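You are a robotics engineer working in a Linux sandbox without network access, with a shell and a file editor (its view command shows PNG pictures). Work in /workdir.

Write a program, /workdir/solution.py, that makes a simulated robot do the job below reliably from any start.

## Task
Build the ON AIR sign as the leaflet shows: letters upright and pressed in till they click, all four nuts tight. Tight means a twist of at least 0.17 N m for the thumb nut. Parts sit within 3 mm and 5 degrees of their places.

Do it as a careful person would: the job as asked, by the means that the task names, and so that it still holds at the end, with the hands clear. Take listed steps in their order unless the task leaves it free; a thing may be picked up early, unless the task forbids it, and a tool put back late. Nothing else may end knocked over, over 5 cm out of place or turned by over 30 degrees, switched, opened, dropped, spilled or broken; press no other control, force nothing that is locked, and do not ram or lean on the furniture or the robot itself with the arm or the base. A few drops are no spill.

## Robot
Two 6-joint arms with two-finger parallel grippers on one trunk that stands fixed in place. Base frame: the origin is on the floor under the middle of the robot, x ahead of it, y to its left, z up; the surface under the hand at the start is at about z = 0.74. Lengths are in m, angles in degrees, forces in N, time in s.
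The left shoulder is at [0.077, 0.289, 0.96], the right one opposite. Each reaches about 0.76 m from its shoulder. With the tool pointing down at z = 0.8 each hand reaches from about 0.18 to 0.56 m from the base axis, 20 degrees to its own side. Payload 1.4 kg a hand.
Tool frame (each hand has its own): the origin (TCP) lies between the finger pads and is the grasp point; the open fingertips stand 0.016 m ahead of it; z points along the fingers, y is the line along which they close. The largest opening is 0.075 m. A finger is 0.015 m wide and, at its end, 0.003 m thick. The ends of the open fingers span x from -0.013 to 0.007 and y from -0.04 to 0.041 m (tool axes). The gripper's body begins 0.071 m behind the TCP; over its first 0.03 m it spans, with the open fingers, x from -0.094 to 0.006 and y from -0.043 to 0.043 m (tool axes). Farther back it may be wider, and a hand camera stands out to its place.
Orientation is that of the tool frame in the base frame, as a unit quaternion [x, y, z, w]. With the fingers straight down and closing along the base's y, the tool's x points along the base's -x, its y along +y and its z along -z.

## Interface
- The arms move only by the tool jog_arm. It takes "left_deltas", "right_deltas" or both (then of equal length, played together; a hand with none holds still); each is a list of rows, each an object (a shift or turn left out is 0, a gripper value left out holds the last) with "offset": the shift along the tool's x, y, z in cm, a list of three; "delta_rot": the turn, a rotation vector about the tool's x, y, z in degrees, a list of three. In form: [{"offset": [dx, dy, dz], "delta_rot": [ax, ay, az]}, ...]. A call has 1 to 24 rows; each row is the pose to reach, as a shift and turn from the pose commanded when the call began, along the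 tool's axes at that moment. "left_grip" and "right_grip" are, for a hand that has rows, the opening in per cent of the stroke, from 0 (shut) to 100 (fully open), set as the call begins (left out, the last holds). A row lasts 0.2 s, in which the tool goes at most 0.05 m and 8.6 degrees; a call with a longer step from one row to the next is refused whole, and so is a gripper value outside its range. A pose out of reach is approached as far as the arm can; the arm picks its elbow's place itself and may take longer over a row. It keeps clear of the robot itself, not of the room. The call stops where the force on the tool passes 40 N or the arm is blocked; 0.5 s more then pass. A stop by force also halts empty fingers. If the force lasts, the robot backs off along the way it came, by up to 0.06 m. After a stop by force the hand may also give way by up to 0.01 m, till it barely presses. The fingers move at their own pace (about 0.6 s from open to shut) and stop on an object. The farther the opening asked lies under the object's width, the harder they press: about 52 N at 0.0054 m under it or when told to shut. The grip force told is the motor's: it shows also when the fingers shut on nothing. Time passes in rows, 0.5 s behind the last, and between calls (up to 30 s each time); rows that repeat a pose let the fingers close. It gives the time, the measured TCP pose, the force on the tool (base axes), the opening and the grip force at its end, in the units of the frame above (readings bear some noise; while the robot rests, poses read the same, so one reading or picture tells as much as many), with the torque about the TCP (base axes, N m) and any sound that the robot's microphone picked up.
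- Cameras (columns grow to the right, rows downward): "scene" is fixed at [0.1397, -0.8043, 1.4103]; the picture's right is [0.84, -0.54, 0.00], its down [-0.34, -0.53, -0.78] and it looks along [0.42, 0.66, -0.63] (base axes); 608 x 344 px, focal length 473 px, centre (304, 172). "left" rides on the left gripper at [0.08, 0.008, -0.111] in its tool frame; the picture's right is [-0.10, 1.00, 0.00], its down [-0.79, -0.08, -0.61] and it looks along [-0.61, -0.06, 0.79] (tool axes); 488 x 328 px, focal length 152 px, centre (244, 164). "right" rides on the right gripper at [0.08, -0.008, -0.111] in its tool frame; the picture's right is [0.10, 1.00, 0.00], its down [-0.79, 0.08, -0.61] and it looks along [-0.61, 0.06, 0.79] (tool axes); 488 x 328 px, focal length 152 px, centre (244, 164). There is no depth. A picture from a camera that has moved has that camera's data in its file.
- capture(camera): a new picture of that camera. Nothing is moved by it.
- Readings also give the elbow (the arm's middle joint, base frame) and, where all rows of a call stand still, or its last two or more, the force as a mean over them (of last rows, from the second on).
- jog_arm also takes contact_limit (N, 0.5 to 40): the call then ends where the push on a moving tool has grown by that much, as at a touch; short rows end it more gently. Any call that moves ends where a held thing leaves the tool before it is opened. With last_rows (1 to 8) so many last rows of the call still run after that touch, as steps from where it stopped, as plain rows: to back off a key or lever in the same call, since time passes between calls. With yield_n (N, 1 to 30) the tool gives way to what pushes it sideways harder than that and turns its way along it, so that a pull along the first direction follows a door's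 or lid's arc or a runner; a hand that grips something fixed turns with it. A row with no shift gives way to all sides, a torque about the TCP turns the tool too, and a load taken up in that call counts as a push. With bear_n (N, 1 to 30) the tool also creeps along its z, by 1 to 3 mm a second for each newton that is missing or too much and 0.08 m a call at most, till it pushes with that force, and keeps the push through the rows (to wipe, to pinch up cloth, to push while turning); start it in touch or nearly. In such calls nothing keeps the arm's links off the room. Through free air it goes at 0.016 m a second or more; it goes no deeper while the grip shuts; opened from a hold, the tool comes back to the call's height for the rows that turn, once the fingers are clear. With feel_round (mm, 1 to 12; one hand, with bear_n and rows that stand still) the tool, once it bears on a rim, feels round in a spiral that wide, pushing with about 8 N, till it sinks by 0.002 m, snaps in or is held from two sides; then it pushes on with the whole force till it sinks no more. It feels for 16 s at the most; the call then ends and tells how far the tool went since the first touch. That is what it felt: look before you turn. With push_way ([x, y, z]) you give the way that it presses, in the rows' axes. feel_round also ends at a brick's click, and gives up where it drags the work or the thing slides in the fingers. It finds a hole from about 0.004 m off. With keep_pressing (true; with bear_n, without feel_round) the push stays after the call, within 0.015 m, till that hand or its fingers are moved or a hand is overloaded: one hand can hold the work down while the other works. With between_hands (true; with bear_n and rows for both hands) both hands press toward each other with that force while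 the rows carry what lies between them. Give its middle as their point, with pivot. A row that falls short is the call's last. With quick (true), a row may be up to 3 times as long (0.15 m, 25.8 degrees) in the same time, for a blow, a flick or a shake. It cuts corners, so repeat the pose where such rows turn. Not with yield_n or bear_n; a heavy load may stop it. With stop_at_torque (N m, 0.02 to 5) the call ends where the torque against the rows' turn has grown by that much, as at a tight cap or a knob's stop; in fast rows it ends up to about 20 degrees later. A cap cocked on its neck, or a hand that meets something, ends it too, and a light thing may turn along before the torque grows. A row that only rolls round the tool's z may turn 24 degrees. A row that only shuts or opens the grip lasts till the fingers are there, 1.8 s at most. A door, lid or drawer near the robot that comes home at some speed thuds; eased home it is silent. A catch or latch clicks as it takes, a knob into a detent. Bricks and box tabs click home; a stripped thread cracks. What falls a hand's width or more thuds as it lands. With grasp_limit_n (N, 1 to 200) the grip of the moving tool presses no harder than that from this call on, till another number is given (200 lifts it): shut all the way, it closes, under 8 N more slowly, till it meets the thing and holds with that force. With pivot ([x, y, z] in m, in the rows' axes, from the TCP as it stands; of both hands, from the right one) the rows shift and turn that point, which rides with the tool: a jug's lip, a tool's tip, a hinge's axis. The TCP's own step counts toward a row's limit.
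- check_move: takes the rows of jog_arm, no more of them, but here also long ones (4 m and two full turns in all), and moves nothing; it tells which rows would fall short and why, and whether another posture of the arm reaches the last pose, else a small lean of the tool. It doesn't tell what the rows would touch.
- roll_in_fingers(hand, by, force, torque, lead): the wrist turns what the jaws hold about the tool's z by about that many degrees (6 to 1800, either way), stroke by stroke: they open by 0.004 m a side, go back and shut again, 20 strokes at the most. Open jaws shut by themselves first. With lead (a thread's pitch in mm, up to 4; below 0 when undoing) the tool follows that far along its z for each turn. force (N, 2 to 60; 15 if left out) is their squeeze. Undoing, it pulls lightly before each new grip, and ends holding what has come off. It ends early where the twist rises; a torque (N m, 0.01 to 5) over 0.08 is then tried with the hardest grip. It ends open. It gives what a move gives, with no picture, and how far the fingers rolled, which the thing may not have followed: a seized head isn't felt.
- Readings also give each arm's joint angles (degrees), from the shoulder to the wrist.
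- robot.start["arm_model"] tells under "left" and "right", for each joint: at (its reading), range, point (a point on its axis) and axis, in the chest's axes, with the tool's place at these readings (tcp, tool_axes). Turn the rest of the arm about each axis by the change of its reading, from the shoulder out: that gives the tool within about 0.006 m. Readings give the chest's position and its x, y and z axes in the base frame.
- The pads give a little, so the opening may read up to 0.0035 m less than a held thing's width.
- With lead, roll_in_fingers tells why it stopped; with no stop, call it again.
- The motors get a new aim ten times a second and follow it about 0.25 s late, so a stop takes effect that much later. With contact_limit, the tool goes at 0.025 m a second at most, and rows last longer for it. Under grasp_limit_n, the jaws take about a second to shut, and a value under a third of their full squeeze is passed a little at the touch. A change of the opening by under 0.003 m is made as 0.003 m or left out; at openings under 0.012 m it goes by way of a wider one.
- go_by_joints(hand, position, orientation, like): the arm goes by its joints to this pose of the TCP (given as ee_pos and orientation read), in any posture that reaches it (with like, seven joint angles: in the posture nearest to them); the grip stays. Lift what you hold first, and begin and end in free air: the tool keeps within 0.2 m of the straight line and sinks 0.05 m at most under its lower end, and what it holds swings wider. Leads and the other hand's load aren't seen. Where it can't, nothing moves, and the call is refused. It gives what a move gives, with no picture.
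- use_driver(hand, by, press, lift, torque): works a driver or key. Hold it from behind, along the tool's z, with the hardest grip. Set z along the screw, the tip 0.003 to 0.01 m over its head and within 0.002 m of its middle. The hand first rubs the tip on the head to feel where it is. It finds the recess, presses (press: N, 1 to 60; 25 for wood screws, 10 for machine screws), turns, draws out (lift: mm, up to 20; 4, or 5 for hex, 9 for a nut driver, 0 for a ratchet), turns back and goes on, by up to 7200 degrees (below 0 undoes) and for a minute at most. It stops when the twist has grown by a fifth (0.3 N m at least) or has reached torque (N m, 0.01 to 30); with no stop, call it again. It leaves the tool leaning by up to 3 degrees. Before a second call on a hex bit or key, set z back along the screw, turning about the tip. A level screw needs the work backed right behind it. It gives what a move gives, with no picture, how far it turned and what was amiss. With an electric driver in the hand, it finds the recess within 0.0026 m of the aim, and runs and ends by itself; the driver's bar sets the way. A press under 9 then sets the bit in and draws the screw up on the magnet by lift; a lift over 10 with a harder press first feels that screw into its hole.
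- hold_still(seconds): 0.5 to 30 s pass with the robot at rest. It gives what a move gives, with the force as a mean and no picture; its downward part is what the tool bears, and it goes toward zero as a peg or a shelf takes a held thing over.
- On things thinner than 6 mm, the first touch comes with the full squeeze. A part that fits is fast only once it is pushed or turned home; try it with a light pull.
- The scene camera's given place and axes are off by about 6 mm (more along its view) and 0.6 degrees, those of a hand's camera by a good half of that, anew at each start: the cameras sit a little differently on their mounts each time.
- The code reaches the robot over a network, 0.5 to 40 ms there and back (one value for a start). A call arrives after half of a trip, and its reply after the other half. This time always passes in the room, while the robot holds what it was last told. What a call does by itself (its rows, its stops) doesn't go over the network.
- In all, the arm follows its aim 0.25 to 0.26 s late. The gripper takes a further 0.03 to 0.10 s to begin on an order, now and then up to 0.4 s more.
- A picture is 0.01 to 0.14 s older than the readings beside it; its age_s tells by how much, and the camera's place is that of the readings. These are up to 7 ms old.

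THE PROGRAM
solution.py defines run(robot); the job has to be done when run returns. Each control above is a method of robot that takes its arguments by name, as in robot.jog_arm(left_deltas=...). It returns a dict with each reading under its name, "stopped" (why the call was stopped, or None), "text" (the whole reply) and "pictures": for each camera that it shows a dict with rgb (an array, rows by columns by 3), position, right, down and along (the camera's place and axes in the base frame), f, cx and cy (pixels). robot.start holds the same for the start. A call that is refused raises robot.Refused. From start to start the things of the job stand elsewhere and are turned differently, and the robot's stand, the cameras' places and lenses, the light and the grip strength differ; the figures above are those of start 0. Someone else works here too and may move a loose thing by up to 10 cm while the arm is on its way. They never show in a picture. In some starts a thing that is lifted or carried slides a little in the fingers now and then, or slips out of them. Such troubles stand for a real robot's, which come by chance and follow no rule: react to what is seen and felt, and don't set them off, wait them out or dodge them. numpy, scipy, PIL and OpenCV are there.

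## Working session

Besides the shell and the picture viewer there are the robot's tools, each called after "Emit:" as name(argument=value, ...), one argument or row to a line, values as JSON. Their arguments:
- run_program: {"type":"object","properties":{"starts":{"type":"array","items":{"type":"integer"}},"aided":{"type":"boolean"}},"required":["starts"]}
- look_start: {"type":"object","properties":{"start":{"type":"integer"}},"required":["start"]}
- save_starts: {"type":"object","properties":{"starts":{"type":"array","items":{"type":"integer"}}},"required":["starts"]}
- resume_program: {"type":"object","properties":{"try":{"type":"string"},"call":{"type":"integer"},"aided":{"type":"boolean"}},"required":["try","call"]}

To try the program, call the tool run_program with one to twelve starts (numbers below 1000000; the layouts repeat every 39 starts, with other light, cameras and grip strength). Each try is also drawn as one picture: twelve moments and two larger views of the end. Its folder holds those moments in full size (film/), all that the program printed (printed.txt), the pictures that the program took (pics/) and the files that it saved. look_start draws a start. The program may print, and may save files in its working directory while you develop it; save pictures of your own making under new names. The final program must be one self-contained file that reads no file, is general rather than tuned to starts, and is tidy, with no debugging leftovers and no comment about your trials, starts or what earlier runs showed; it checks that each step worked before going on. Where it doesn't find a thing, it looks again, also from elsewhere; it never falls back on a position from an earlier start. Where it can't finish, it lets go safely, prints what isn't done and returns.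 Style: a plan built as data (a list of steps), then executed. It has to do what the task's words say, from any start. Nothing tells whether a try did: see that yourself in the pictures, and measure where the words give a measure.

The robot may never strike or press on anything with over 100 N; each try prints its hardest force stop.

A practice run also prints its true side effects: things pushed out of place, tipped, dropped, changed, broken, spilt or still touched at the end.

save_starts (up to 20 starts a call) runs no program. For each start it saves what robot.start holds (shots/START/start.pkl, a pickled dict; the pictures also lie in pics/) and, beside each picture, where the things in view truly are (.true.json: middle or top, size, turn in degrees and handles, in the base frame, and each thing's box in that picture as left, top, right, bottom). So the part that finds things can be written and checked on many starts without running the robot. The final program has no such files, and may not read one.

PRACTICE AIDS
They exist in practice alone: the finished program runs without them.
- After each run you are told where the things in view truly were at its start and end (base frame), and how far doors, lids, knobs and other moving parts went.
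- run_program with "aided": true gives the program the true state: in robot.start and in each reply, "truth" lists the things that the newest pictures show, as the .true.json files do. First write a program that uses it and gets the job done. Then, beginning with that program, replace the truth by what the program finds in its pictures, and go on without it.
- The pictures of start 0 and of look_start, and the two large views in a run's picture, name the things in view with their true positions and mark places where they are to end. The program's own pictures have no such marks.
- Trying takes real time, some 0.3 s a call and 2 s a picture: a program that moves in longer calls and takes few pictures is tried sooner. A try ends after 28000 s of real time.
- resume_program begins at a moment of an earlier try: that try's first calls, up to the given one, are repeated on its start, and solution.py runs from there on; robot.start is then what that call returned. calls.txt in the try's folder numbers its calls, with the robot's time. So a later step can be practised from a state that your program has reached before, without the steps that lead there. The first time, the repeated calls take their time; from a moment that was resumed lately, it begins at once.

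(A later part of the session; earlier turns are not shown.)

```bash
cd /workdir && cat src/a_geometry.py src/b_vision.py
```

```text
"""Builds the ON AIR sign: five letter tiles, four sleeves, the clear cover, four thumb nuts.

The hand cameras first calibrate both arms on the sign case and find the parts. Each part is then
picked, measured in the fingers, set on its place by sight and feel, and checked.
Poses are 4 x 4 matrices in the base frame; lengths are in metres and angles in degrees.
"""
import functools
import itertools
from dataclasses import dataclass

import cv2
import numpy as np
from scipy import ndimage, spatial, special
from scipy.spatial.transform import Rotation

# ---------------------------------------------------------------------------------------------
# Poses
# ---------------------------------------------------------------------------------------------

X, Y, Z = 0, 1, 2


def turn(axis, degrees):
    """The pose (or poses) turned about one of the axes."""
    angle = np.radians(degrees)
    pose = np.zeros(np.shape(angle) + (4, 4))
    i, j = (axis + 1) % 3, (axis + 2) % 3
    pose[..., axis, axis] = pose[..., 3, 3] = 1.0
    pose[..., i, i] = pose[..., j, j] = np.cos(angle)
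    pose[..., j, i], pose[..., i, j] = np.sin(angle), -np.sin(angle)
    return pose


def shift(x=0.0, y=0.0, z=0.0):
    pose = np.eye(4)
    pose[:3, 3] = x, y, z
    return pose


def frame(rotation, position):
    pose = shift(*position)
    pose[:3, :3] = rotation
    return pose


def small_motion(step):
    """The pose for three shifts followed by a rotation vector in degrees."""
    return frame(Rotation.from_rotvec(step[3:], degrees=True).as_matrix(), step[:3])


def as_step(pose):
    """The inverse of small_motion, for one pose or several."""
    rotation = Rotation.from_matrix(pose[..., :3, :3]).as_rotvec(degrees=True)
    return np.concatenate([pose[..., :3, 3], rotation], axis=-1)


def inverse(pose):
    return np.linalg.inv(pose)


def carry(pose, points):
    """Points given in the frame of a pose (or of several), in the outer frame."""
    return np.asarray(points) @ np.swapaxes(pose[..., :3, :3], -1, -2) + (
        pose[..., None, :3, 3] if pose.ndim > 2 else pose[:3, 3])


def place_of(pose):
    return pose[..., :3, 3]


def yaw_of(pose):
    return np.degrees(np.arctan2(pose[1, 0], pose[0, 0]))


def lean_of(pose):
    """How far the z axis of a pose (or of several) leans from the vertical."""
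    return np.degrees(np.arccos(np.clip(pose[..., 2, 2], -1, 1)))


def wrapped(degrees, period=360.0):
    return (degrees + period / 2) % period - period / 2


def norm(vectors):
    return np.linalg.norm(vectors, axis=-1)


def flat_gap(a, b):
    """The distance between two poses, seen from above."""
    return norm(a[:2, 3] - b[:2, 3])


def between(a, b, count):
    """Poses in even steps from a (left out) to b."""
    step = as_step(inverse(a) @ b)
    return np.array([a @ small_motion(step * (i + 1) / count) for i in range(count)])


def box_corners(low, high):
    return np.array(list(itertools.product(*zip(low, high))), float)


def circle(radius, z, count=24):
    angle = np.linspace(0, 2 * np.pi, count, endpoint=False)
    return np.c_[radius * np.cos(angle), radius * np.sin(angle), np.full(count, z)]


def along(line, spacing):
    """Points about `spacing` apart on a polyline, and the line's direction at each."""
    points, directions = [], []
    for a, b in zip(line[:-1], line[1:]):
        count = max(1, round(norm(b - a) / spacing))
        points.append(a + np.outer((np.arange(count) + 0.5) / count, b - a))
        directions.append(np.tile((b - a) / norm(b - a), (count, 1)))
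    return np.vstack(points), np.vstack(directions)


# ---------------------------------------------------------------------------------------------
# The kit. Each part's origin is under its middle; x runs along the words, y up the letters.
# ---------------------------------------------------------------------------------------------

TABLE = 0.74
CASE_TOP = 0.022
CASE = box_corners((-0.180, -0.054, 0.0043), (0.180, 0.054, CASE_TOP))
POCKET_FLOOR = 0.018
POCKETS = {"O": -0.116, "N": -0.064, "A": 0.012, "I": 0.064, "R": 0.116}
PADS = np.array([(x, y, 0.0181) for x in (-0.00836, 0.00836) for y in (-0.0132, 0.0132)])
PAD_WIDTH = 0.008
STUDS = [(x, y) for x in (-0.162, 0.162) for y in (0.036, -0.036)]
STUD_TOP = 0.057
STUD_RADIUS = 0.003
THREAD_START, THREAD_PITCH = 0.052, 0.001

TILE_HEIGHT = 0.014
TILE = box_corners((-0.021, -0.026, 0), (0.021, 0.026, TILE_HEIGHT))
TUBE_HEIGHT = 0.0169
TUBE_WIDTH = 0.0052
STROKES_MM = {
    "O": [[(12 * np.cos(a), 18 * np.sin(a)) for a in np.linspace(0, 2 * np.pi, 25)]],
    "N": [[(-11, -18), (-11, 18), (11, -18), (11, 18)]],
    "A": [[(-13, -18), (0, 18), (13, -18)], [(-8.5, -6), (8.5, -6)]],
    "I": [[(0, -18), (0, 18)], [(-8, 18), (8, 18)], [(-8, -18), (8, -18)]],
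    "R": [[(-11, -18), (-11, 18), (2, 18), (8, 15.5), (11, 9), (8, 2), (2, -1), (-11, -1)],
          [(-1, -1), (11, -18)]],
}
STROKES = {letter: [np.c_[np.array(line) / 1000, np.full(len(line), TUBE_HEIGHT)] for line in lines]
           for letter, lines in STROKES_MM.items()}
SAME_UPSIDE_DOWN = "ONI"
LETTER_COLOURS = {"O": (0.95, 0.37, 0.37), "N": (1.05, 0.65, 0.35), "A": (1.12, 1.03, 0.42),
                  "I": (0.43, 0.87, 0.52), "R": (0.40, 0.68, 1.09)}
BRASS = (1.0, 0.65, 0.15)


@dataclass(frozen=True)
class Ring:
    """A round part with a bore; below `waist` it narrows to a collar."""
    radius: float
    height: float
    bore: float
    waist: float = 0.0


RINGS = {"sleeve": Ring(0.009, 0.020, 0.0035), "nut": Ring(0.0123, 0.015, 0.003, 0.004)}

COVER_THICKNESS = 0.005
COVER_WEIGHT = 2.3
COVER = box_corners((-0.180, -0.054, -COVER_THICKNESS / 2), (0.180, 0.054, COVER_THICKNESS / 2))
PANE = box_corners((-0.1755, -0.0495, COVER_THICKNESS / 2), (0.1755, 0.0495, COVER_THICKNESS / 2))[::2]
BORDER = [box_corners((*low, COVER[0, 2]), (*high, COVER[-1, 2])) * (sign, sign, 1) for sign in (-1, 1)
          for low, high in (((-0.18, 0.049), (0.18, 0.054)), ((0.175, -0.054), (0.18, 0.054)))]
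COVER_IN_STAND = shift(z=0.062) @ turn(X, -90)
COVER_SEAT = CASE_TOP + RINGS["sleeve"].height
NUT_SEAT = 0.046
STAND = box_corners((-0.102, -0.028, 0), (0.102, 0.028, 0.024))

# ---------------------------------------------------------------------------------------------
# The arms as built. Joints: base, shoulder, elbow, wrist pitch, wrist yaw, wrist roll.
# ---------------------------------------------------------------------------------------------

SIDES = {"left": 1.0, "right": -1.0}
UPPER_ARM, FOREARM, WRIST, HAND = (0, 0, 0.264), (0.245, 0, 0.06), (0, 0, -0.074), (-0.044, 0, -0.1663)
JOINT_LOW = np.array([-100.0, -88, 19, -88, 2, -118])
JOINT_HIGH = np.array([100.0, 118, 175, 88, 178, 118])
DOWN = turn(Y, 180)
STROKE = 0.075


def foot_of(side):
    return np.array([0.06, 0.3 * side, 0.96])


def forward(side, joints):
    """The tool pose, and the places of shoulder, elbow, wrist pitch and wrist yaw."""
    q = np.moveaxis(np.asarray(joints, float), -1, 0)
    shoulder = shift(*foot_of(side)) @ turn(Z, -side * q[0]) @ shift(0.02)
    elbow = shoulder @ turn(Y, q[1]) @ shift(*UPPER_ARM)
    pitch = elbow @ turn(Y, q[2] - 90) @ shift(*FOREARM)
    yaw = pitch @ turn(Y, q[3] - 90) @ shift(*WRIST)
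    tool = yaw @ turn(X, side * (q[4] - 90)) @ turn(Z, side * q[5]) @ shift(*HAND) @ DOWN
    return tool, np.stack([place_of(link) for link in (shoulder, elbow, pitch, yaw)], axis=-2)


def backward(side, tool):
    """The joint angles for a tool pose (or several); NaN where it is out of reach."""
    wrist = tool @ DOWN @ inverse(shift(*HAND))
    x, y, z = np.moveaxis(place_of(wrist) - foot_of(side), -1, 0)
    heading = np.degrees(np.arctan2(y, x))
    local = turn(Z, -heading) @ wrist
    yaw = np.arcsin(np.clip(-local[..., 1, 2], -1, 1))
    pitch = np.arctan2(local[..., 0, 2], local[..., 2, 2])
    roll = np.arctan2(local[..., 1, 0], local[..., 1, 1])
    out, up = np.hypot(x, y) - 0.02 - WRIST[2] * np.sin(pitch), z - WRIST[2] * np.cos(pitch)
    upper, fore = norm(UPPER_ARM), norm(FOREARM)
    cosine = (out ** 2 + up ** 2 - upper ** 2 - fore ** 2) / (2 * upper * fore)
    bend = np.arccos(np.where(np.abs(cosine) < 1, cosine, np.nan))
    shoulder = np.degrees(np.arctan2(out, up) - np.arctan2(fore * np.sin(bend), upper + fore * cosine))
    elbow = np.degrees(bend + np.arctan2(FOREARM[2], FOREARM[0]))
    return np.stack([-side * heading, shoulder, elbow, np.degrees(pitch) - shoulder - elbow + 180,
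                     90 + side * np.degrees(yaw), side * np.degrees(roll)], axis=-1)


def joint_room(joints):
    """Degrees left to the nearest joint limit; negative where a pose cannot be reached."""
    room = np.minimum(joints - JOINT_LOW, JOINT_HIGH - joints).min(axis=-1)
    return np.nan_to_num(room, nan=-99.0)


def gravity_load(side, joints):
    """The torque of the arm's own weight on each joint, roughly."""
    tool, links = forward(side, joints)
    shoulder, elbow, pitch, yaw = np.moveaxis(links, -2, 0)
    middles = [(shoulder + elbow) / 2, (elbow + pitch) / 2, (pitch + yaw) / 2, yaw + 0.06 * tool[..., :3, 2]]
    weights = [11.8, 9.8, 3.9, 8.8]
    heading = turn(Z, -side * np.asarray(joints)[..., 0])
    outward, across = heading[..., :3, 0], heading[..., :3, 1]
    load = np.zeros(np.shape(joints))
    for joint, pivot in enumerate((shoulder, elbow, pitch)):
        lever = sum(w * (middle - pivot) for w, middle in zip(weights[joint:], middles[joint:]))
        load[..., joint + 1] = (lever * outward).sum(-1)
    yaw_axis = np.cross(across, (pitch - yaw) / norm(WRIST))
    load[..., 4] = side * (np.cross(middles[3] - yaw, (0, 0, -weights[3])) * yaw_axis).sum(-1)
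    return load


def camera_mount(side):
    """Where the hand camera is meant to sit in the tool frame."""
    right, down, ahead = (-0.0973 * side, 0.9953, 0), (-0.787, -0.0768 * side, -0.6122), (-0.6094, -0.0598 * side, 0.7906)
    return frame(Rotation.from_matrix(np.array([right, down, ahead]).T).as_matrix(), (0.0803, 0.0079 * side, -0.1106))


# A finger's outline in the tool frame, with y counted outward from its gripping face.
FINGER_FRONT = np.array([(5.9, 3.5, 10), (6.2, 4.7, 2), (5.2, 7.4, -9), (6.5, 8.9, -17), (6.0, 14.5, -29),
                         (6.0, 20.8, -44)]) / 1000
FINGER_BACK = np.array([(-6.3, 0.2, 14), (-11.7, 0.2, 8), (-18.4, 0.2, 0), (-29.4, 1.0, -12),
                        (-39.8, 1.7, -23.5)]) / 1000
FINGER = np.array([(-8, 0, 17), (5, 0, 17), (-8, 3, 17), (5, 3, 17), (6, 22, -43), (6, 26, -71), (6, 0, -71),
                   (-94, 0, -71), (-94, 26, -71)]) / 1000
GRIPPER_BODY = box_corners((-0.094, -0.043, -0.101), (0.007, 0.043, -0.060))


def on_finger(points, sign, opening):
    """Points of a finger's outline in the tool frame, for the finger on one side."""
    return (points + (0, opening / 2, 0)) * (1, sign, 1)


# ---------------------------------------------------------------------------------------------
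# Pictures, and fitting the outline of a known thing to them
# ---------------------------------------------------------------------------------------------

class View:
    """A hand camera's picture, white-balanced on the table, and the pose it was taken from."""

    def __init__(self, picture, camera, tool, opening, joints=None, slack=0.0):
        self.camera, self.tool, self.opening, self.joints, self.slack = camera, tool, opening, joints, slack
        self.focus = picture["f"]
        self.centre = np.array([picture["cx"], picture["cy"]]) - 0.5
        raw = np.asarray(picture["rgb"], np.float32)
        self.height, self.width = raw.shape[:2]
        self.gripper = np.zeros(raw.shape[:2], np.uint8)
        for shape in [on_finger(FINGER, sign, opening) for sign in (-1, 1)] + [GRIPPER_BODY]:
            self.blot(self.gripper, carry(tool, shape))
        self.rgb = raw / self.table_colour(raw)
        self.grey = self.rgb.mean(axis=2)

    def table_colour(self, raw):
        grid = np.mgrid[0.2:0.72:0.01, -0.6:0.6:0.01, TABLE:TABLE + 0.001].reshape(3, -1).T
        pixels = self.project(grid)
        pixels = pixels[self.sees(pixels, self.gripper)]
        colours = self.sample(raw, pixels) if len(pixels) > 30 else raw[::4, ::4].reshape(-1, 3)
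        low, high = np.percentile(colours.min(axis=1), (60, 90))
        bright = (colours.min(axis=1) >= low) & (colours.min(axis=1) <= high)
        return np.maximum(np.median(colours[bright], axis=0), 40).astype(np.float32)

    def project(self, points):
        local = (np.asarray(points) - place_of(self.camera)) @ self.camera[:3, :3]
        depth = local[..., 2:]
        pixels = np.clip(local[..., :2] / np.maximum(depth, 1e-4) * self.focus, -1e4, 1e4) + self.centre
        return np.where(depth > 0.01, pixels, -1e4)

    def on_plane(self, pixel, z):
        ray = self.camera[:3, :3] @ np.append((pixel - self.centre) / self.focus, 1)
        return place_of(self.camera) + ray * (z - self.camera[2, 3]) / ray[2]

    def window(self, points):
        """The pixels of a box round some points, and their lines of sight."""
        outer = self.project(points).clip(-50, (self.width + 50, self.height + 50))
        pixels = np.stack(np.meshgrid(*(np.arange(int(a) - 1, int(b) + 3) for a, b in zip(outer.min(axis=0), outer.max(axis=0)))), axis=-1)
        rays = np.dstack([(pixels - self.centre) / self.focus, np.ones(pixels.shape[:2])]) @ self.camera[:3, :3].T
        return pixels, rays / norm(rays)[..., None]

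    def sees(self, pixels, hidden, border=2):
        column, row = np.moveaxis(np.rint(pixels).astype(int), -1, 0)
        inside = (column >= border) & (column < self.width - border) & (row >= border) & (row < self.height - border)
        return inside & (hidden[row.clip(0, self.height - 1), column.clip(0, self.width - 1)] == 0)

    def sharpness(self, point):
        """Pixels per millimetre on a level surface at a point, in the worse direction."""
        pixels = self.project(point + np.array([(0, 0, 0), (1e-3, 0, 0), (0, 1e-3, 0)]))
        return np.linalg.svd(pixels[1:] - pixels[0], compute_uv=False)[1]

    def blot(self, mask, corners, border=2):
        """Marks a convex thing in a mask."""
        pixels = self.project(corners)
        if pixels.min() > -5e3:
            hull = cv2.convexHull(np.rint(pixels).astype(np.int32))
            cv2.fillConvexPoly(mask, hull, 1)
            cv2.polylines(mask, [hull], True, 1, 2 * border + 1)

    def hiding(self, shapes):
        """The mask of what the gripper and these convex things hide."""
        mask = self.gripper.copy()
        for corners in shapes:
            self.blot(mask, corners)
        return mask

    @staticmethod
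    def sample(image, pixels):
        flat = pixels.reshape(-1, 2).astype(np.float32)
        rows = np.resize(flat, (len(flat) // 1024 + 1, 1024, 2))
        values = cv2.remap(image, rows, None, cv2.INTER_CUBIC, borderMode=cv2.BORDER_REPLICATE)
        return values.reshape((-1,) + image.shape[2:])[:len(flat)].reshape(pixels.shape[:-1] + image.shape[2:])

    def colour(self, rgb):
        """How strongly each pixel shows a colour; greys give zero."""
< truncated lines 345-478 >
...s colour. Returns
    its pose, or None where the picture does not show that letter."""
    pixels, rays = view.window(carry(start, TILE * (1.2, 1.2, 1.5)))
    beads = np.vstack([along(line, 0.0008)[0] for line in STROKES[letter]] + STROKES[letter])
    seen, colour = view.sees(pixels, hidden), view.sample(view.colour(LETTER_COLOURS[letter]), pixels)
    pose, prior, probes = start, inverse(covariance), np.array([1e-4] * 3 + [0.2] * 3)
    pixel = norm(place_of(start - view.camera)) * np.sqrt(norm(np.cross(rays[0, 1] - rays[0, 0], rays[1, 0] - rays[0, 0])))

    def gaps_at(at):
        offsets = carry(at, beads) - place_of(view.camera)
        return np.sqrt((norm(offsets) ** 2 - (rays @ offsets.T) ** 2).min(axis=-1).clip(0))

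    def drawn(gaps, blur):
        return cv2.GaussianBlur(np.clip((TUBE_WIDTH / 2 - gaps) / pixel + 0.5, 0, 1), (0, 0), np.hypot(blur, 0.8))

    for blur in blurs:
        gaps = gaps_at(pose)
        tubes, use = drawn(gaps, blur), seen & (gaps < TUBE_WIDTH + (1 + blur) * pixel)
        if tubes[use].sum() < max(0.5 * tubes.sum(), 8):
            return None
        shown = (cv2.GaussianBlur(colour, (0, 0), blur) if blur else colour)[use]
        shading = tubes[..., None] * (pixels - np.average(pixels[use], axis=0, weights=tubes[use]))
        layers = np.dstack([tubes, shading, drawn(gaps - 0.3 * pixel, blur) - tubes, drawn(gaps, blur + 0.5) - tubes, seen])[use]
        shares = np.linalg.lstsq(layers, shown, rcond=None)[0]
        error = shown - layers @ shares
        slopes = shares[0] * np.array([(drawn(gaps_at(pose @ small_motion(step)), blur) - tubes)[use] for step in np.diag(probes)]).T / probes
        slopes -= layers @ np.linalg.lstsq(layers, slopes, rcond=None)[0]
        weighted = slopes.T / (error ** 2 + 2 * error.var() + 1e-4) / 3
        pull = weighted @ error - prior @ as_step(inverse(start) @ pose)
        pose = pose @ small_motion(np.linalg.solve(weighted @ slopes + prior, pull))
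    global DBG;DBG=shares,error.var() / shown.var()
    return pose if shares[0] > 0.25 and error.var() < 0.16 * shown.var() else None


@dataclass
class Painting:
    """A ring's fitted pose, the colours of its bore, top and wall as shares of the background's, that
    background's colour, and the share of the contrast that these four leave unexplained."""
    pose: np.ndarray
    bore: np.ndarray
    top: np.ndarray
    wall: np.ndarray
    ground: np.ndarray
    unexplained: float


def fit_ring(view, kind, start, sigma, hidden, margin=0.005):
    """Shifts a ring until four flat colours best explain the pixels within `margin` of it. `sigma` is
    how far it may be off along its own axes. Returns None where it is hidden."""
    ring, offset = RINGS[kind], np.zeros(3)
    outer = view.project(carry(start, np.vstack([circle(ring.radius + 0.009, z, 8) for z in (0, ring.height)])))
    low, high = np.floor(outer.min(axis=0)).astype(int), np.ceil(outer.max(axis=0)).astype(int) + 1
    if (high - low).max() > 200 or not view.sees(view.project(carry(start, (0, 0, ring.height))), hidden):
        return None
    pixels = np.stack(np.meshgrid(*(np.arange(a, b) for a, b in zip(low, high))), axis=-1)
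    camera, visible = inverse(start) @ view.camera, view.sees(pixels, hidden)
    rays = np.dstack([(pixels - view.centre) / view.focus, np.ones(pixels.shape[:2])]) @ camera[:3, :3].T

    def within(radius, distance):
        return special.ndtr((radius - distance) / (0.8 * np.hypot(*np.gradient(distance)) + 1e-9))

    def shares(at):
        eye = place_of(camera) - at
        top, foot = (eye[:2] + rays[..., :2] * (z - eye[2]) / rays[..., 2:] for z in (ring.height, ring.waist))
        down = foot - top
        nearest = norm(top + down * np.clip(-(top * down).sum(-1) / ((down ** 2).sum(-1) + 1e-12), 0, 1)[..., None])
        bore, face, body = within(ring.bore, norm(top)), within(ring.radius, norm(top)), within(ring.radius, nearest)
        near = within(ring.radius + margin, nearest if margin > 0 else norm(top)) > 0.3
        return np.stack([bore, face - bore, (body - face).clip(0), 1 - body], axis=-1), near

    for _ in range(6):
        parts, near = shares(offset)
        use = near & visible
        if use.sum() < max(0.4 * near.sum(), 12):
            return None
        parts, rgb = parts[use], view.rgb[pixels[use][:, 1], pixels[use][:, 0]]
        mean = rgb.mean(axis=0)
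        colours = mean + np.linalg.solve(parts.T @ parts + 0.05 * np.eye(4), parts.T @ (rgb - mean))
        error = (rgb - parts @ colours).ravel()
        slopes = np.array([((shares(offset + step)[0][use] - parts) @ colours).ravel() for step in 1e-4 * np.eye(3)]) / 1e-4
        weighted = slopes / (error ** 2 + 2 * error.var() + 1e-4) / 3
        prior = 1 / np.broadcast_to(sigma, 3) ** 2
        offset = offset + np.linalg.solve(weighted @ slopes.T + np.diag(prior), weighted @ error - prior * offset)
    bore, top, wall = colours[:3] / np.maximum(colours[3], 0.05)
    return Painting(start @ shift(*offset), bore, top, wall, colours[3], error.var() / (rgb - mean).var())


def is_ring(kind, painting):
    """Whether a painting shows a ring of this kind against the table."""
    if painting is None or painting.ground.min() < 0.5 or np.ptp(painting.ground) > 0.13 * painting.ground.max():
        return False
    bore, top, wall = painting.bore, painting.top, painting.wall
    if kind == "nut":
        return painting.unexplained < 0.45 and 26 < hue_of(top) < 85 and np.ptp(top) > 0.22
    return painting.unexplained < 0.4 and bore.mean() < 0.75 * top.mean() and top.mean() > 0.45 and (
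        np.ptp(top) < 0.3 * top.max() and (wall.mean() > 0.4 or top.mean() > 1))


def fit_case(view, start, covariance, letters, others, reaches, covered=False):
    """The first group of marks is the case's outline. One for each pocket follows: its gold pads, or
    its tile if it is among `letters`. `others` are the corners of things that may hide them."""
    darkness, gold, hidden = -view.grey, view.rgb[..., 0].copy(), view.hiding(others)
    crossing = np.repeat(np.eye(3)[:2], len(PADS), axis=0)
    tubes = {letter: letter_marks(view, letter, hidden, (POCKETS[letter], 0, POCKET_FLOOR), 0.06 if covered else 0.15)
             for letter in letters}

    def marks_at(pose, reach):
        tiles = [carry(pose @ shift(POCKETS[letter], 0, POCKET_FLOOR), TILE) for letter in letters]
        behind = view.hiding(others + tiles)
        marks = [outline(view, pose, CASE, darkness, behind, 0.008, contrast=0.2, noise=0.7)]
        for letter, x in POCKETS.items() if reach <= 4 else ():
            pads = Marks(np.tile(PADS + (x, 0, 0), (2, 1)), crossing, gold, behind, PAD_WIDTH, noise=0.15)
            marks.append(tubes.get(letter, pads))
        return marks

    return fit_pose(view, marks_at, start, covariance, reaches)


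class Plan:
    """A view redrawn from above on a level plane; rows run along x and columns along y."""

    def __init__(self, view, z, cell, low=(0.12, -0.72), high=(0.88, 0.72)):
        self.view, self.z, self.cell, self.low = view, z, cell, np.array(low)
        x, y = np.meshgrid(*(np.arange(a, b, cell, np.float32) for a, b in zip(low, high)), indexing="ij")
        self.pixels = view.project(np.stack([x, y, np.full_like(x, z)], axis=-1)).astype(np.float32)
        self.seen = view.sees(self.pixels, view.gripper)

    def draw(self, image):
        return cv2.remap(image, self.pixels, None, cv2.INTER_LINEAR, borderMode=cv2.BORDER_REPLICATE)

    def pose(self, index, yaw=0.0):
        """The pose on the table under a cell."""
        return shift(*(self.low + self.cell * np.array(index)), TABLE) @ turn(Z, yaw)


def stencil(reach, cell, yaw=0.0):
    """The cells of a square round a thing's middle, as x and y in the thing's turned frame."""
    steps = np.arange(-round(reach / cell), round(reach / cell) + 1) * cell
    x, y = np.meshgrid(steps, steps, indexing="ij")
    c, s = np.cos(np.radians(yaw)), np.sin(np.radians(yaw))
    return c * x + s * y, c * y - s * x


def mean_under(image, mask):
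    """The mean of an image under a mask, for every place of the mask."""
    return cv2.filter2D(image, -1, (mask / mask.sum()).astype(np.float32), borderType=cv2.BORDER_CONSTANT)


def find_case(view, doubt, letters=""):
    """Searches a picture for the case, a dark oblong with bright table round it. `doubt` is how far
    the camera's pose may be off, as a share of its worst."""
    plan = Plan(view, TABLE + CASE_TOP / 2, 0.006)
    dark = (np.clip((0.55 - plan.draw(view.grey)) / 0.15, -1, 1) * plan.seen).astype(np.float32)
    guesses = []
    for yaw, scale in itertools.product(range(0, 180, 5), (1 - 0.12 * doubt, 1, 1 + 0.12 * doubt)):
        x, y = stencil(0.24, plan.cell, yaw)
        outside = np.maximum(np.abs(x) - CASE[-1, 0] * scale, np.abs(y) - CASE[-1, 1] * scale)
        score = mean_under(dark, outside < 0) - mean_under(dark, (outside > 0.006) & (outside < 0.03))
        index = np.unravel_index(score.argmax(), score.shape)
        guesses.append((score.max(), plan.pose(index, yaw)))
    pose = max(guesses, key=lambda guess: guess[0])[1]
    covariance = spread((0.02, 0.02, 0.001 + 0.03 * doubt), (0.3 + 4 * doubt, 0.3 + 4 * doubt, 5))
    fits = [fit_case(view, pose @ turn(Z, flip), covariance, letters, [], (12, 8, 5, 3, 2, 1.5)) for flip in (0, 180)]
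    worse, better = sorted(fits, key=lambda fit: fit.agreed[1:].sum())
    return better if better.agreed[1:].sum() >= max(14, worse.agreed[1:].sum() + 6) and better.share() > 0.6 else None


def hue_of(rgb):
    red, green, blue = np.moveaxis(np.asarray(rgb), -1, 0)
    return np.degrees(np.arctan2(np.sqrt(3) * (green - blue), 2 * red - green - blue))


def peaks(score, least, spacing, most):
    """The cells of the highest local maxima."""
    top = (score > least) & (score >= cv2.dilate(score, np.ones((2 * spacing + 1,) * 2, np.uint8)))
    return np.argwhere(top)[np.argsort(-score[top])[:most]]


@functools.lru_cache(None)
def letter_stencil(letter, cell, yaw):
    x, y = stencil(0.024, cell, yaw)
    strokes = np.vstack([along(line, 0.001)[0] for line in STROKES[letter]])
    gap = np.hypot(x[..., None] - strokes[:, 0], y[..., None] - strokes[:, 1]).min(axis=-1)
    return np.exp(-0.5 * (gap / (0.55 * TUBE_WIDTH)) ** 2).astype(np.float32)


def find_tiles(view, letters, hidden, astray=False):
    """The tiles of these letters clear of `hidden`, as (letter, pose) pairs: those that lie flat on the
    table, or those astray, which may lie higher and aslant."""
    level, covariance = (0.015, spread(0.015, 12)) if astray else (0.0, spread((0.004, 0.004, 0.001), (0.3, 0.3, 8)))
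    plan, found = Plan(view, TABLE + level + TUBE_HEIGHT, 0.002), []
    rgb, disc = plan.draw(view.rgb), np.hypot(*stencil(0.024, plan.cell)) < 0.024
    hue, vivid = hue_of(rgb), view.sees(plan.pixels, hidden) & (np.ptp(rgb, axis=2) > 0.16)
    dark = mean_under((rgb.min(axis=2) < 0.42).astype(np.float32), disc)
    for letter in letters:
        own = vivid & (np.abs(wrapped(hue - hue_of(LETTER_COLOURS[letter]))) < (40 if letter in "IR" else 16))
        share = cv2.GaussianBlur(mean_under(own.astype(np.float32), disc), (0, 0), 2)
        around = mean_under(own.astype(np.float32), np.abs(np.hypot(*stencil(0.05, plan.cell)) - 0.042) < 0.007)
        colour = np.pad(plan.draw(view.colour(LETTER_COLOURS[letter])), 20)
        for row, column in peaks((share - 2 * around) * (dark > 0.25), 0.08, 12, 4):
            matches = np.array([cv2.matchTemplate(colour[row + 3:row + 38, column + 3:column + 38],
                                                  letter_stencil(letter, plan.cell, yaw), cv2.TM_CCOEFF_NORMED)
                                for yaw in range(0, 360, 10)])
            turns, down, across = np.unravel_index(matches.argmax(), matches.shape)
            guess = shift(z=level) @ plan.pose((row + down - 5, column + across - 5), 10 * turns)
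            pose = fit_tile(view, letter, guess, covariance, hidden) if matches.max() > 0.5 and view.sharpness(place_of(guess)) > 0.22 else None
            if pose is not None:
                found.append((letter, pose))
                break
    return found


def find_rings(view, kind, hidden):
    """The rings of a kind that stand on the table clear of `hidden`, as (kind, pose) pairs."""
    ring, found = RINGS[kind], []
    plan = Plan(view, TABLE + ring.height, 0.0015)
    radius = np.hypot(*stencil(0.024, plan.cell))
    bright = mean_under((plan.draw(view.rgb).min(axis=2) > 0.55) + np.float32(0.5) * ~plan.seen, radius > 0.016)
    if kind == "nut":
        brass = plan.draw(view.colour(BRASS)).clip(0, 0.5)
        score = mean_under(brass, (radius > ring.bore) & (radius < ring.radius)) - mean_under(brass, radius > 0.018)
    else:
        light, radius = plan.draw(view.grey), np.hypot(*stencil(0.009, plan.cell))
        sectors = [(radius > 0.005) & (radius < 0.009) & (stencil(0.009, plan.cell, yaw)[0] > 0.005) for yaw in range(0, 360, 60)]
        score = np.min([mean_under(light, sector) for sector in sectors], axis=0) - mean_under(light, radius < 0.002)
    for index in peaks(score * view.sees(plan.pixels, hidden), 0.1 if kind == "nut" else 0.03, 8, 40):
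        if view.sharpness(place_of(plan.pose(index))) > 0.22 and bright[tuple(index)] > 0.5:
            painting = fit_ring(view, kind, plan.pose(index), (0.003, 0.003, 1e-5), hidden)
            if is_ring(kind, painting) and all(flat_gap(painting.pose, other) > ring.radius for _, other in found):
                found.append((kind, painting.pose))
    return found


def fit_cover(view, corners, start, covariance, others, reaches):
    """Fits the cover by its outline against the table, or by its pane against its white border."""
    shade, hidden = -view.rgb[..., 0], view.hiding(others)
    return fit_pose(view, lambda pose, reach: [outline(view, pose, corners, shade, hidden, 0.008, contrast=0.07)],
                    start, covariance, reaches)


def find_stand(views):
    """The pose of the stand, from where the views agree on an upright sheet of the cover's tint."""
    layers = []
    for height in (0.025, 0.05, 0.075, 0.1, 0.135):
        plans = [Plan(view, TABLE + height, 0.005) for view in views]
        votes = sum(np.clip(plan.draw(plan.view.tint()) / 0.4, 0, 1) * plan.seen for plan in plans)
        layers.append((votes / (sum(plan.seen for plan in plans) + 0.5)).astype(np.float32))
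    sheet, guesses = np.mean(layers[:-1], axis=0) + np.min(layers[:-1], axis=0) - layers[-1], []
    for yaw in range(0, 180, 3):
        x, y = np.abs(stencil(0.22, plans[0].cell, yaw))
        score = mean_under(sheet, (y < 0.004) & (x < 0.18)) - 0.4 * mean_under(sheet, (y < 0.004) & (np.abs(x - 0.2) < 0.02))
        guesses.append((score.max(), plans[0].pose(np.unravel_index(score.argmax(), score.shape), yaw)))
    score, pose = max(guesses, key=lambda guess: guess[0])
    return pose if score > 0.35 else None
```

```bash
cd /workdir && sed -n 78,220p src/b_vision.py
```

```text
        return values.reshape((-1,) + image.shape[2:])[:len(flat)].reshape(pixels.shape[:-1] + image.shape[2:])

    def colour(self, rgb):
        """How strongly each pixel shows a colour; greys give zero."""
        direction = np.array(rgb, np.float32) - np.mean(rgb, dtype=np.float32)
        return self.rgb @ (direction / (direction @ direction))

    def tint(self):
        """The pale blue-green cast that the cover gives to what lies behind it."""
        red, green, blue = np.moveaxis(self.rgb, -1, 0)
        return (green - red) / (green + red + 0.2) * 10 * (np.abs(blue - green) < 0.1)


@dataclass
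class Marks:
    """Points on lines of a thing, in its own frame. A line of no width is an edge that is bright on
    the right of its direction; one with a width is a bright stripe, flat or round like a tube."""
    points: np.ndarray
    directions: np.ndarray
    image: np.ndarray
    hidden: np.ndarray
    width: float = 0.0
    contrast: float = 0.15
    noise: float = 0.5
    round: bool = False


def outline(view, pose, corners, image, hidden, spacing, **options):
    """Marks round the silhouette of a convex thing that is brighter than what lies behind it."""
    order = cv2.convexHull(view.project(carry(pose, corners)).astype(np.float32), returnPoints=False).ravel()
    return Marks(*along(corners[np.append(order, order[0])], spacing), image, hidden, **options)


def letter_marks(view, letter, hidden, offset=(0, 0, 0), contrast=0.15):
    """Marks along a letter's tubes, clear of where they meet."""
    lines = [along(line, 0.003) for line in STROKES[letter]]
    points, directions = (np.vstack(part) for part in zip(*lines))
    offsets = points[None] - points[:, None]
    across = norm(np.cross(offsets, directions[:, None]))
    alone = ~((norm(offsets) < 1.4 * TUBE_WIDTH) & (across > 0.5 * TUBE_WIDTH)).any(axis=1)
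    return Marks(points[alone] + offset, directions[alone], view.colour(LETTER_COLOURS[letter]), hidden,
                 TUBE_WIDTH, contrast, round=True)


def measure(view, pose, marks, reach):
    """Looks across each mark for its line. Returns the marks' points that are in view, their normals
    in the picture, where along the normal the line lies, and whether one was there."""
    points = carry(pose, marks.points)
    directions = marks.directions @ pose[:3, :3].T
    pixels = view.project(points)
    tangents = view.project(points + 1e-3 * directions) - pixels
    tangents /= norm(tangents)[:, None] + 1e-9
    normals = tangents[:, ::-1] * (-1, 1)
    sideways = np.cross(directions, place_of(view.camera) - points if marks.round else pose[:3, 2])
    sideways *= marks.width / 2 / (norm(sideways)[:, None] + 1e-9)
    half = np.abs(((view.project(points + sideways) - pixels) * normals).sum(axis=1))
    keep = np.ones(len(points), bool)
    for sign in (-1, 0, 1):
        keep &= view.sees(pixels + sign * normals * (half + 1)[:, None], marks.hidden)
    pixels, tangents, normals, half = pixels[keep], tangents[keep], normals[keep], half[keep]
    steps = np.arange(-2 * reach - 1, 2 * reach + 2) / 2

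    def slope(offset):
        distances = (steps + offset[:, None])[..., None, None] * normals[:, None, None]
        strip = pixels[:, None, None] + distances + np.array([-0.7, 0, 0.7])[:, None] * tangents[:, None, None]
        return sum(weight * view.sample(marks.image, strip + gap * normals[:, None, None]).mean(axis=2)
                   for gap, weight in ((-1.3, -0.5), (-0.6, -0.5), (0.6, 0.5), (1.3, 0.5)))

    if not keep.any():
        return marks.points[keep], normals, np.zeros(0), np.zeros(0, bool)
    half = np.maximum(half, 0.9) if marks.width else half
    response = (slope(-half) - slope(half)) / 2 if marks.width else slope(half)
    best = (response * np.exp(-0.5 * (steps / (1.2 * reach)) ** 2))[:, 1:-1].argmax(axis=1) + 1
    rows = np.arange(len(best))
    for _ in range(2):
        best = (best + np.argmax([response[rows, best + k] for k in (-1, 0, 1)], axis=0) - 1).clip(1, len(steps) - 2)
    before, peak, after = (response[rows, best + k] for k in (-1, 0, 1))
    offset = steps[best] + 0.25 * (after - before) / np.maximum(2 * peak - before - after, 1e-6)
    found = (peak > marks.contrast) & (peak >= before) & (peak >= after)
    return marks.points[keep], normals, (pixels * normals).sum(axis=1) + np.where(found, offset, 0), found


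@dataclass
class Fit:
    """A fitted pose, what the picture tells of it (in its own axes), and per group of marks how many
    were in view and how many of those agree."""
    pose: np.ndarray
    information: np.ndarray
    seen: np.ndarray
    agreed: np.ndarray

    def share(self, groups=slice(None)):
        return self.agreed[groups].sum() / max(self.seen[groups].sum(), 1)


def spread(shift_sigma, turn_sigma):
    """The covariance of a pose from standard deviations along and about its axes."""
    return np.diag(np.r_[np.broadcast_to(shift_sigma, 3), np.broadcast_to(turn_sigma, 3)] ** 2.0)


def fit_pose(view, marks_at, start, covariance, reaches=(4, 2, 1.5)):
    """Moves a thing from its expected pose until its marks lie on the lines in the picture."""
    pose, prior = start, inverse(covariance)
    probes = np.array([1e-5] * 3 + [1e-2] * 3)
    for reach in reaches:
        groups = marks_at(pose, reach)
        measured = [measure(view, pose, marks, reach) for marks in groups]
        points, normals, targets, found = (np.concatenate(part) for part in zip(*measured))
        group = np.repeat(np.arange(len(groups)), [len(part[0]) for part in measured])
        noise = np.array([marks.noise for marks in groups])[group]

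        def errors(at):
            return targets - (view.project(carry(at, points)) * normals).sum(axis=1)

        for scale in (reach, reach / 2, reach / 4, reach / 4):
            error = errors(pose)
            slopes = np.array([error - errors(pose @ small_motion(step)) for step in np.diag(probes)]).T / probes
            weights = found / noise ** 2 / (1 + (error / max(scale, 0.4)) ** 2) ** 2
            information = slopes.T @ (slopes * weights[:, None])
            pull = slopes.T @ (weights * error) - prior @ as_step(inverse(start) @ pose)
            pose = pose @ small_motion(np.linalg.solve(information + prior, pull))
    agreed = found & (np.abs(errors(pose)) < 0.8)
    return Fit(pose, information, np.bincount(group, minlength=len(groups)),
               np.bincount(group[agreed], minlength=len(groups)))


def fit_fingers(view, covariance):
    """Where the fingers truly are, as seen by their own camera."""
    nothing = np.zeros_like(view.gripper)
    marks = []
    for sign in (-1, 1):
        for line, way in ((FINGER_FRONT, -sign), (FINGER_BACK, sign)):
            marks.append(Marks(*along(on_finger(line, sign, view.opening)[::way], 0.003), view.grey, nothing))
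    return fit_pose(view, lambda pose, reach: marks, view.tool, covariance, (8, 4, 2, 1.5))


def fit_tile(view, letter, start, covariance, hidden, blurs=(1.5, 0.7, 0, 0, 0)):
    """Moves a tile until its letter, drawn as round tubes, best explains the picture's colour. Returns
    its pose, or None where the picture does not show that letter."""
    pixels, rays = view.window(carry(start, TILE * (1.2, 1.2, 1.5)))
    beads = np.vstack([along(line, 0.0008)[0] for line in STROKES[letter]] + STROKES[letter])
    seen, colour = view.sees(pixels, hidden), view.sample(view.colour(LETTER_COLOURS[letter]), pixels)
    pose, prior, probes = start, inverse(covariance), np.array([1e-4] * 3 + [0.2] * 3)
```

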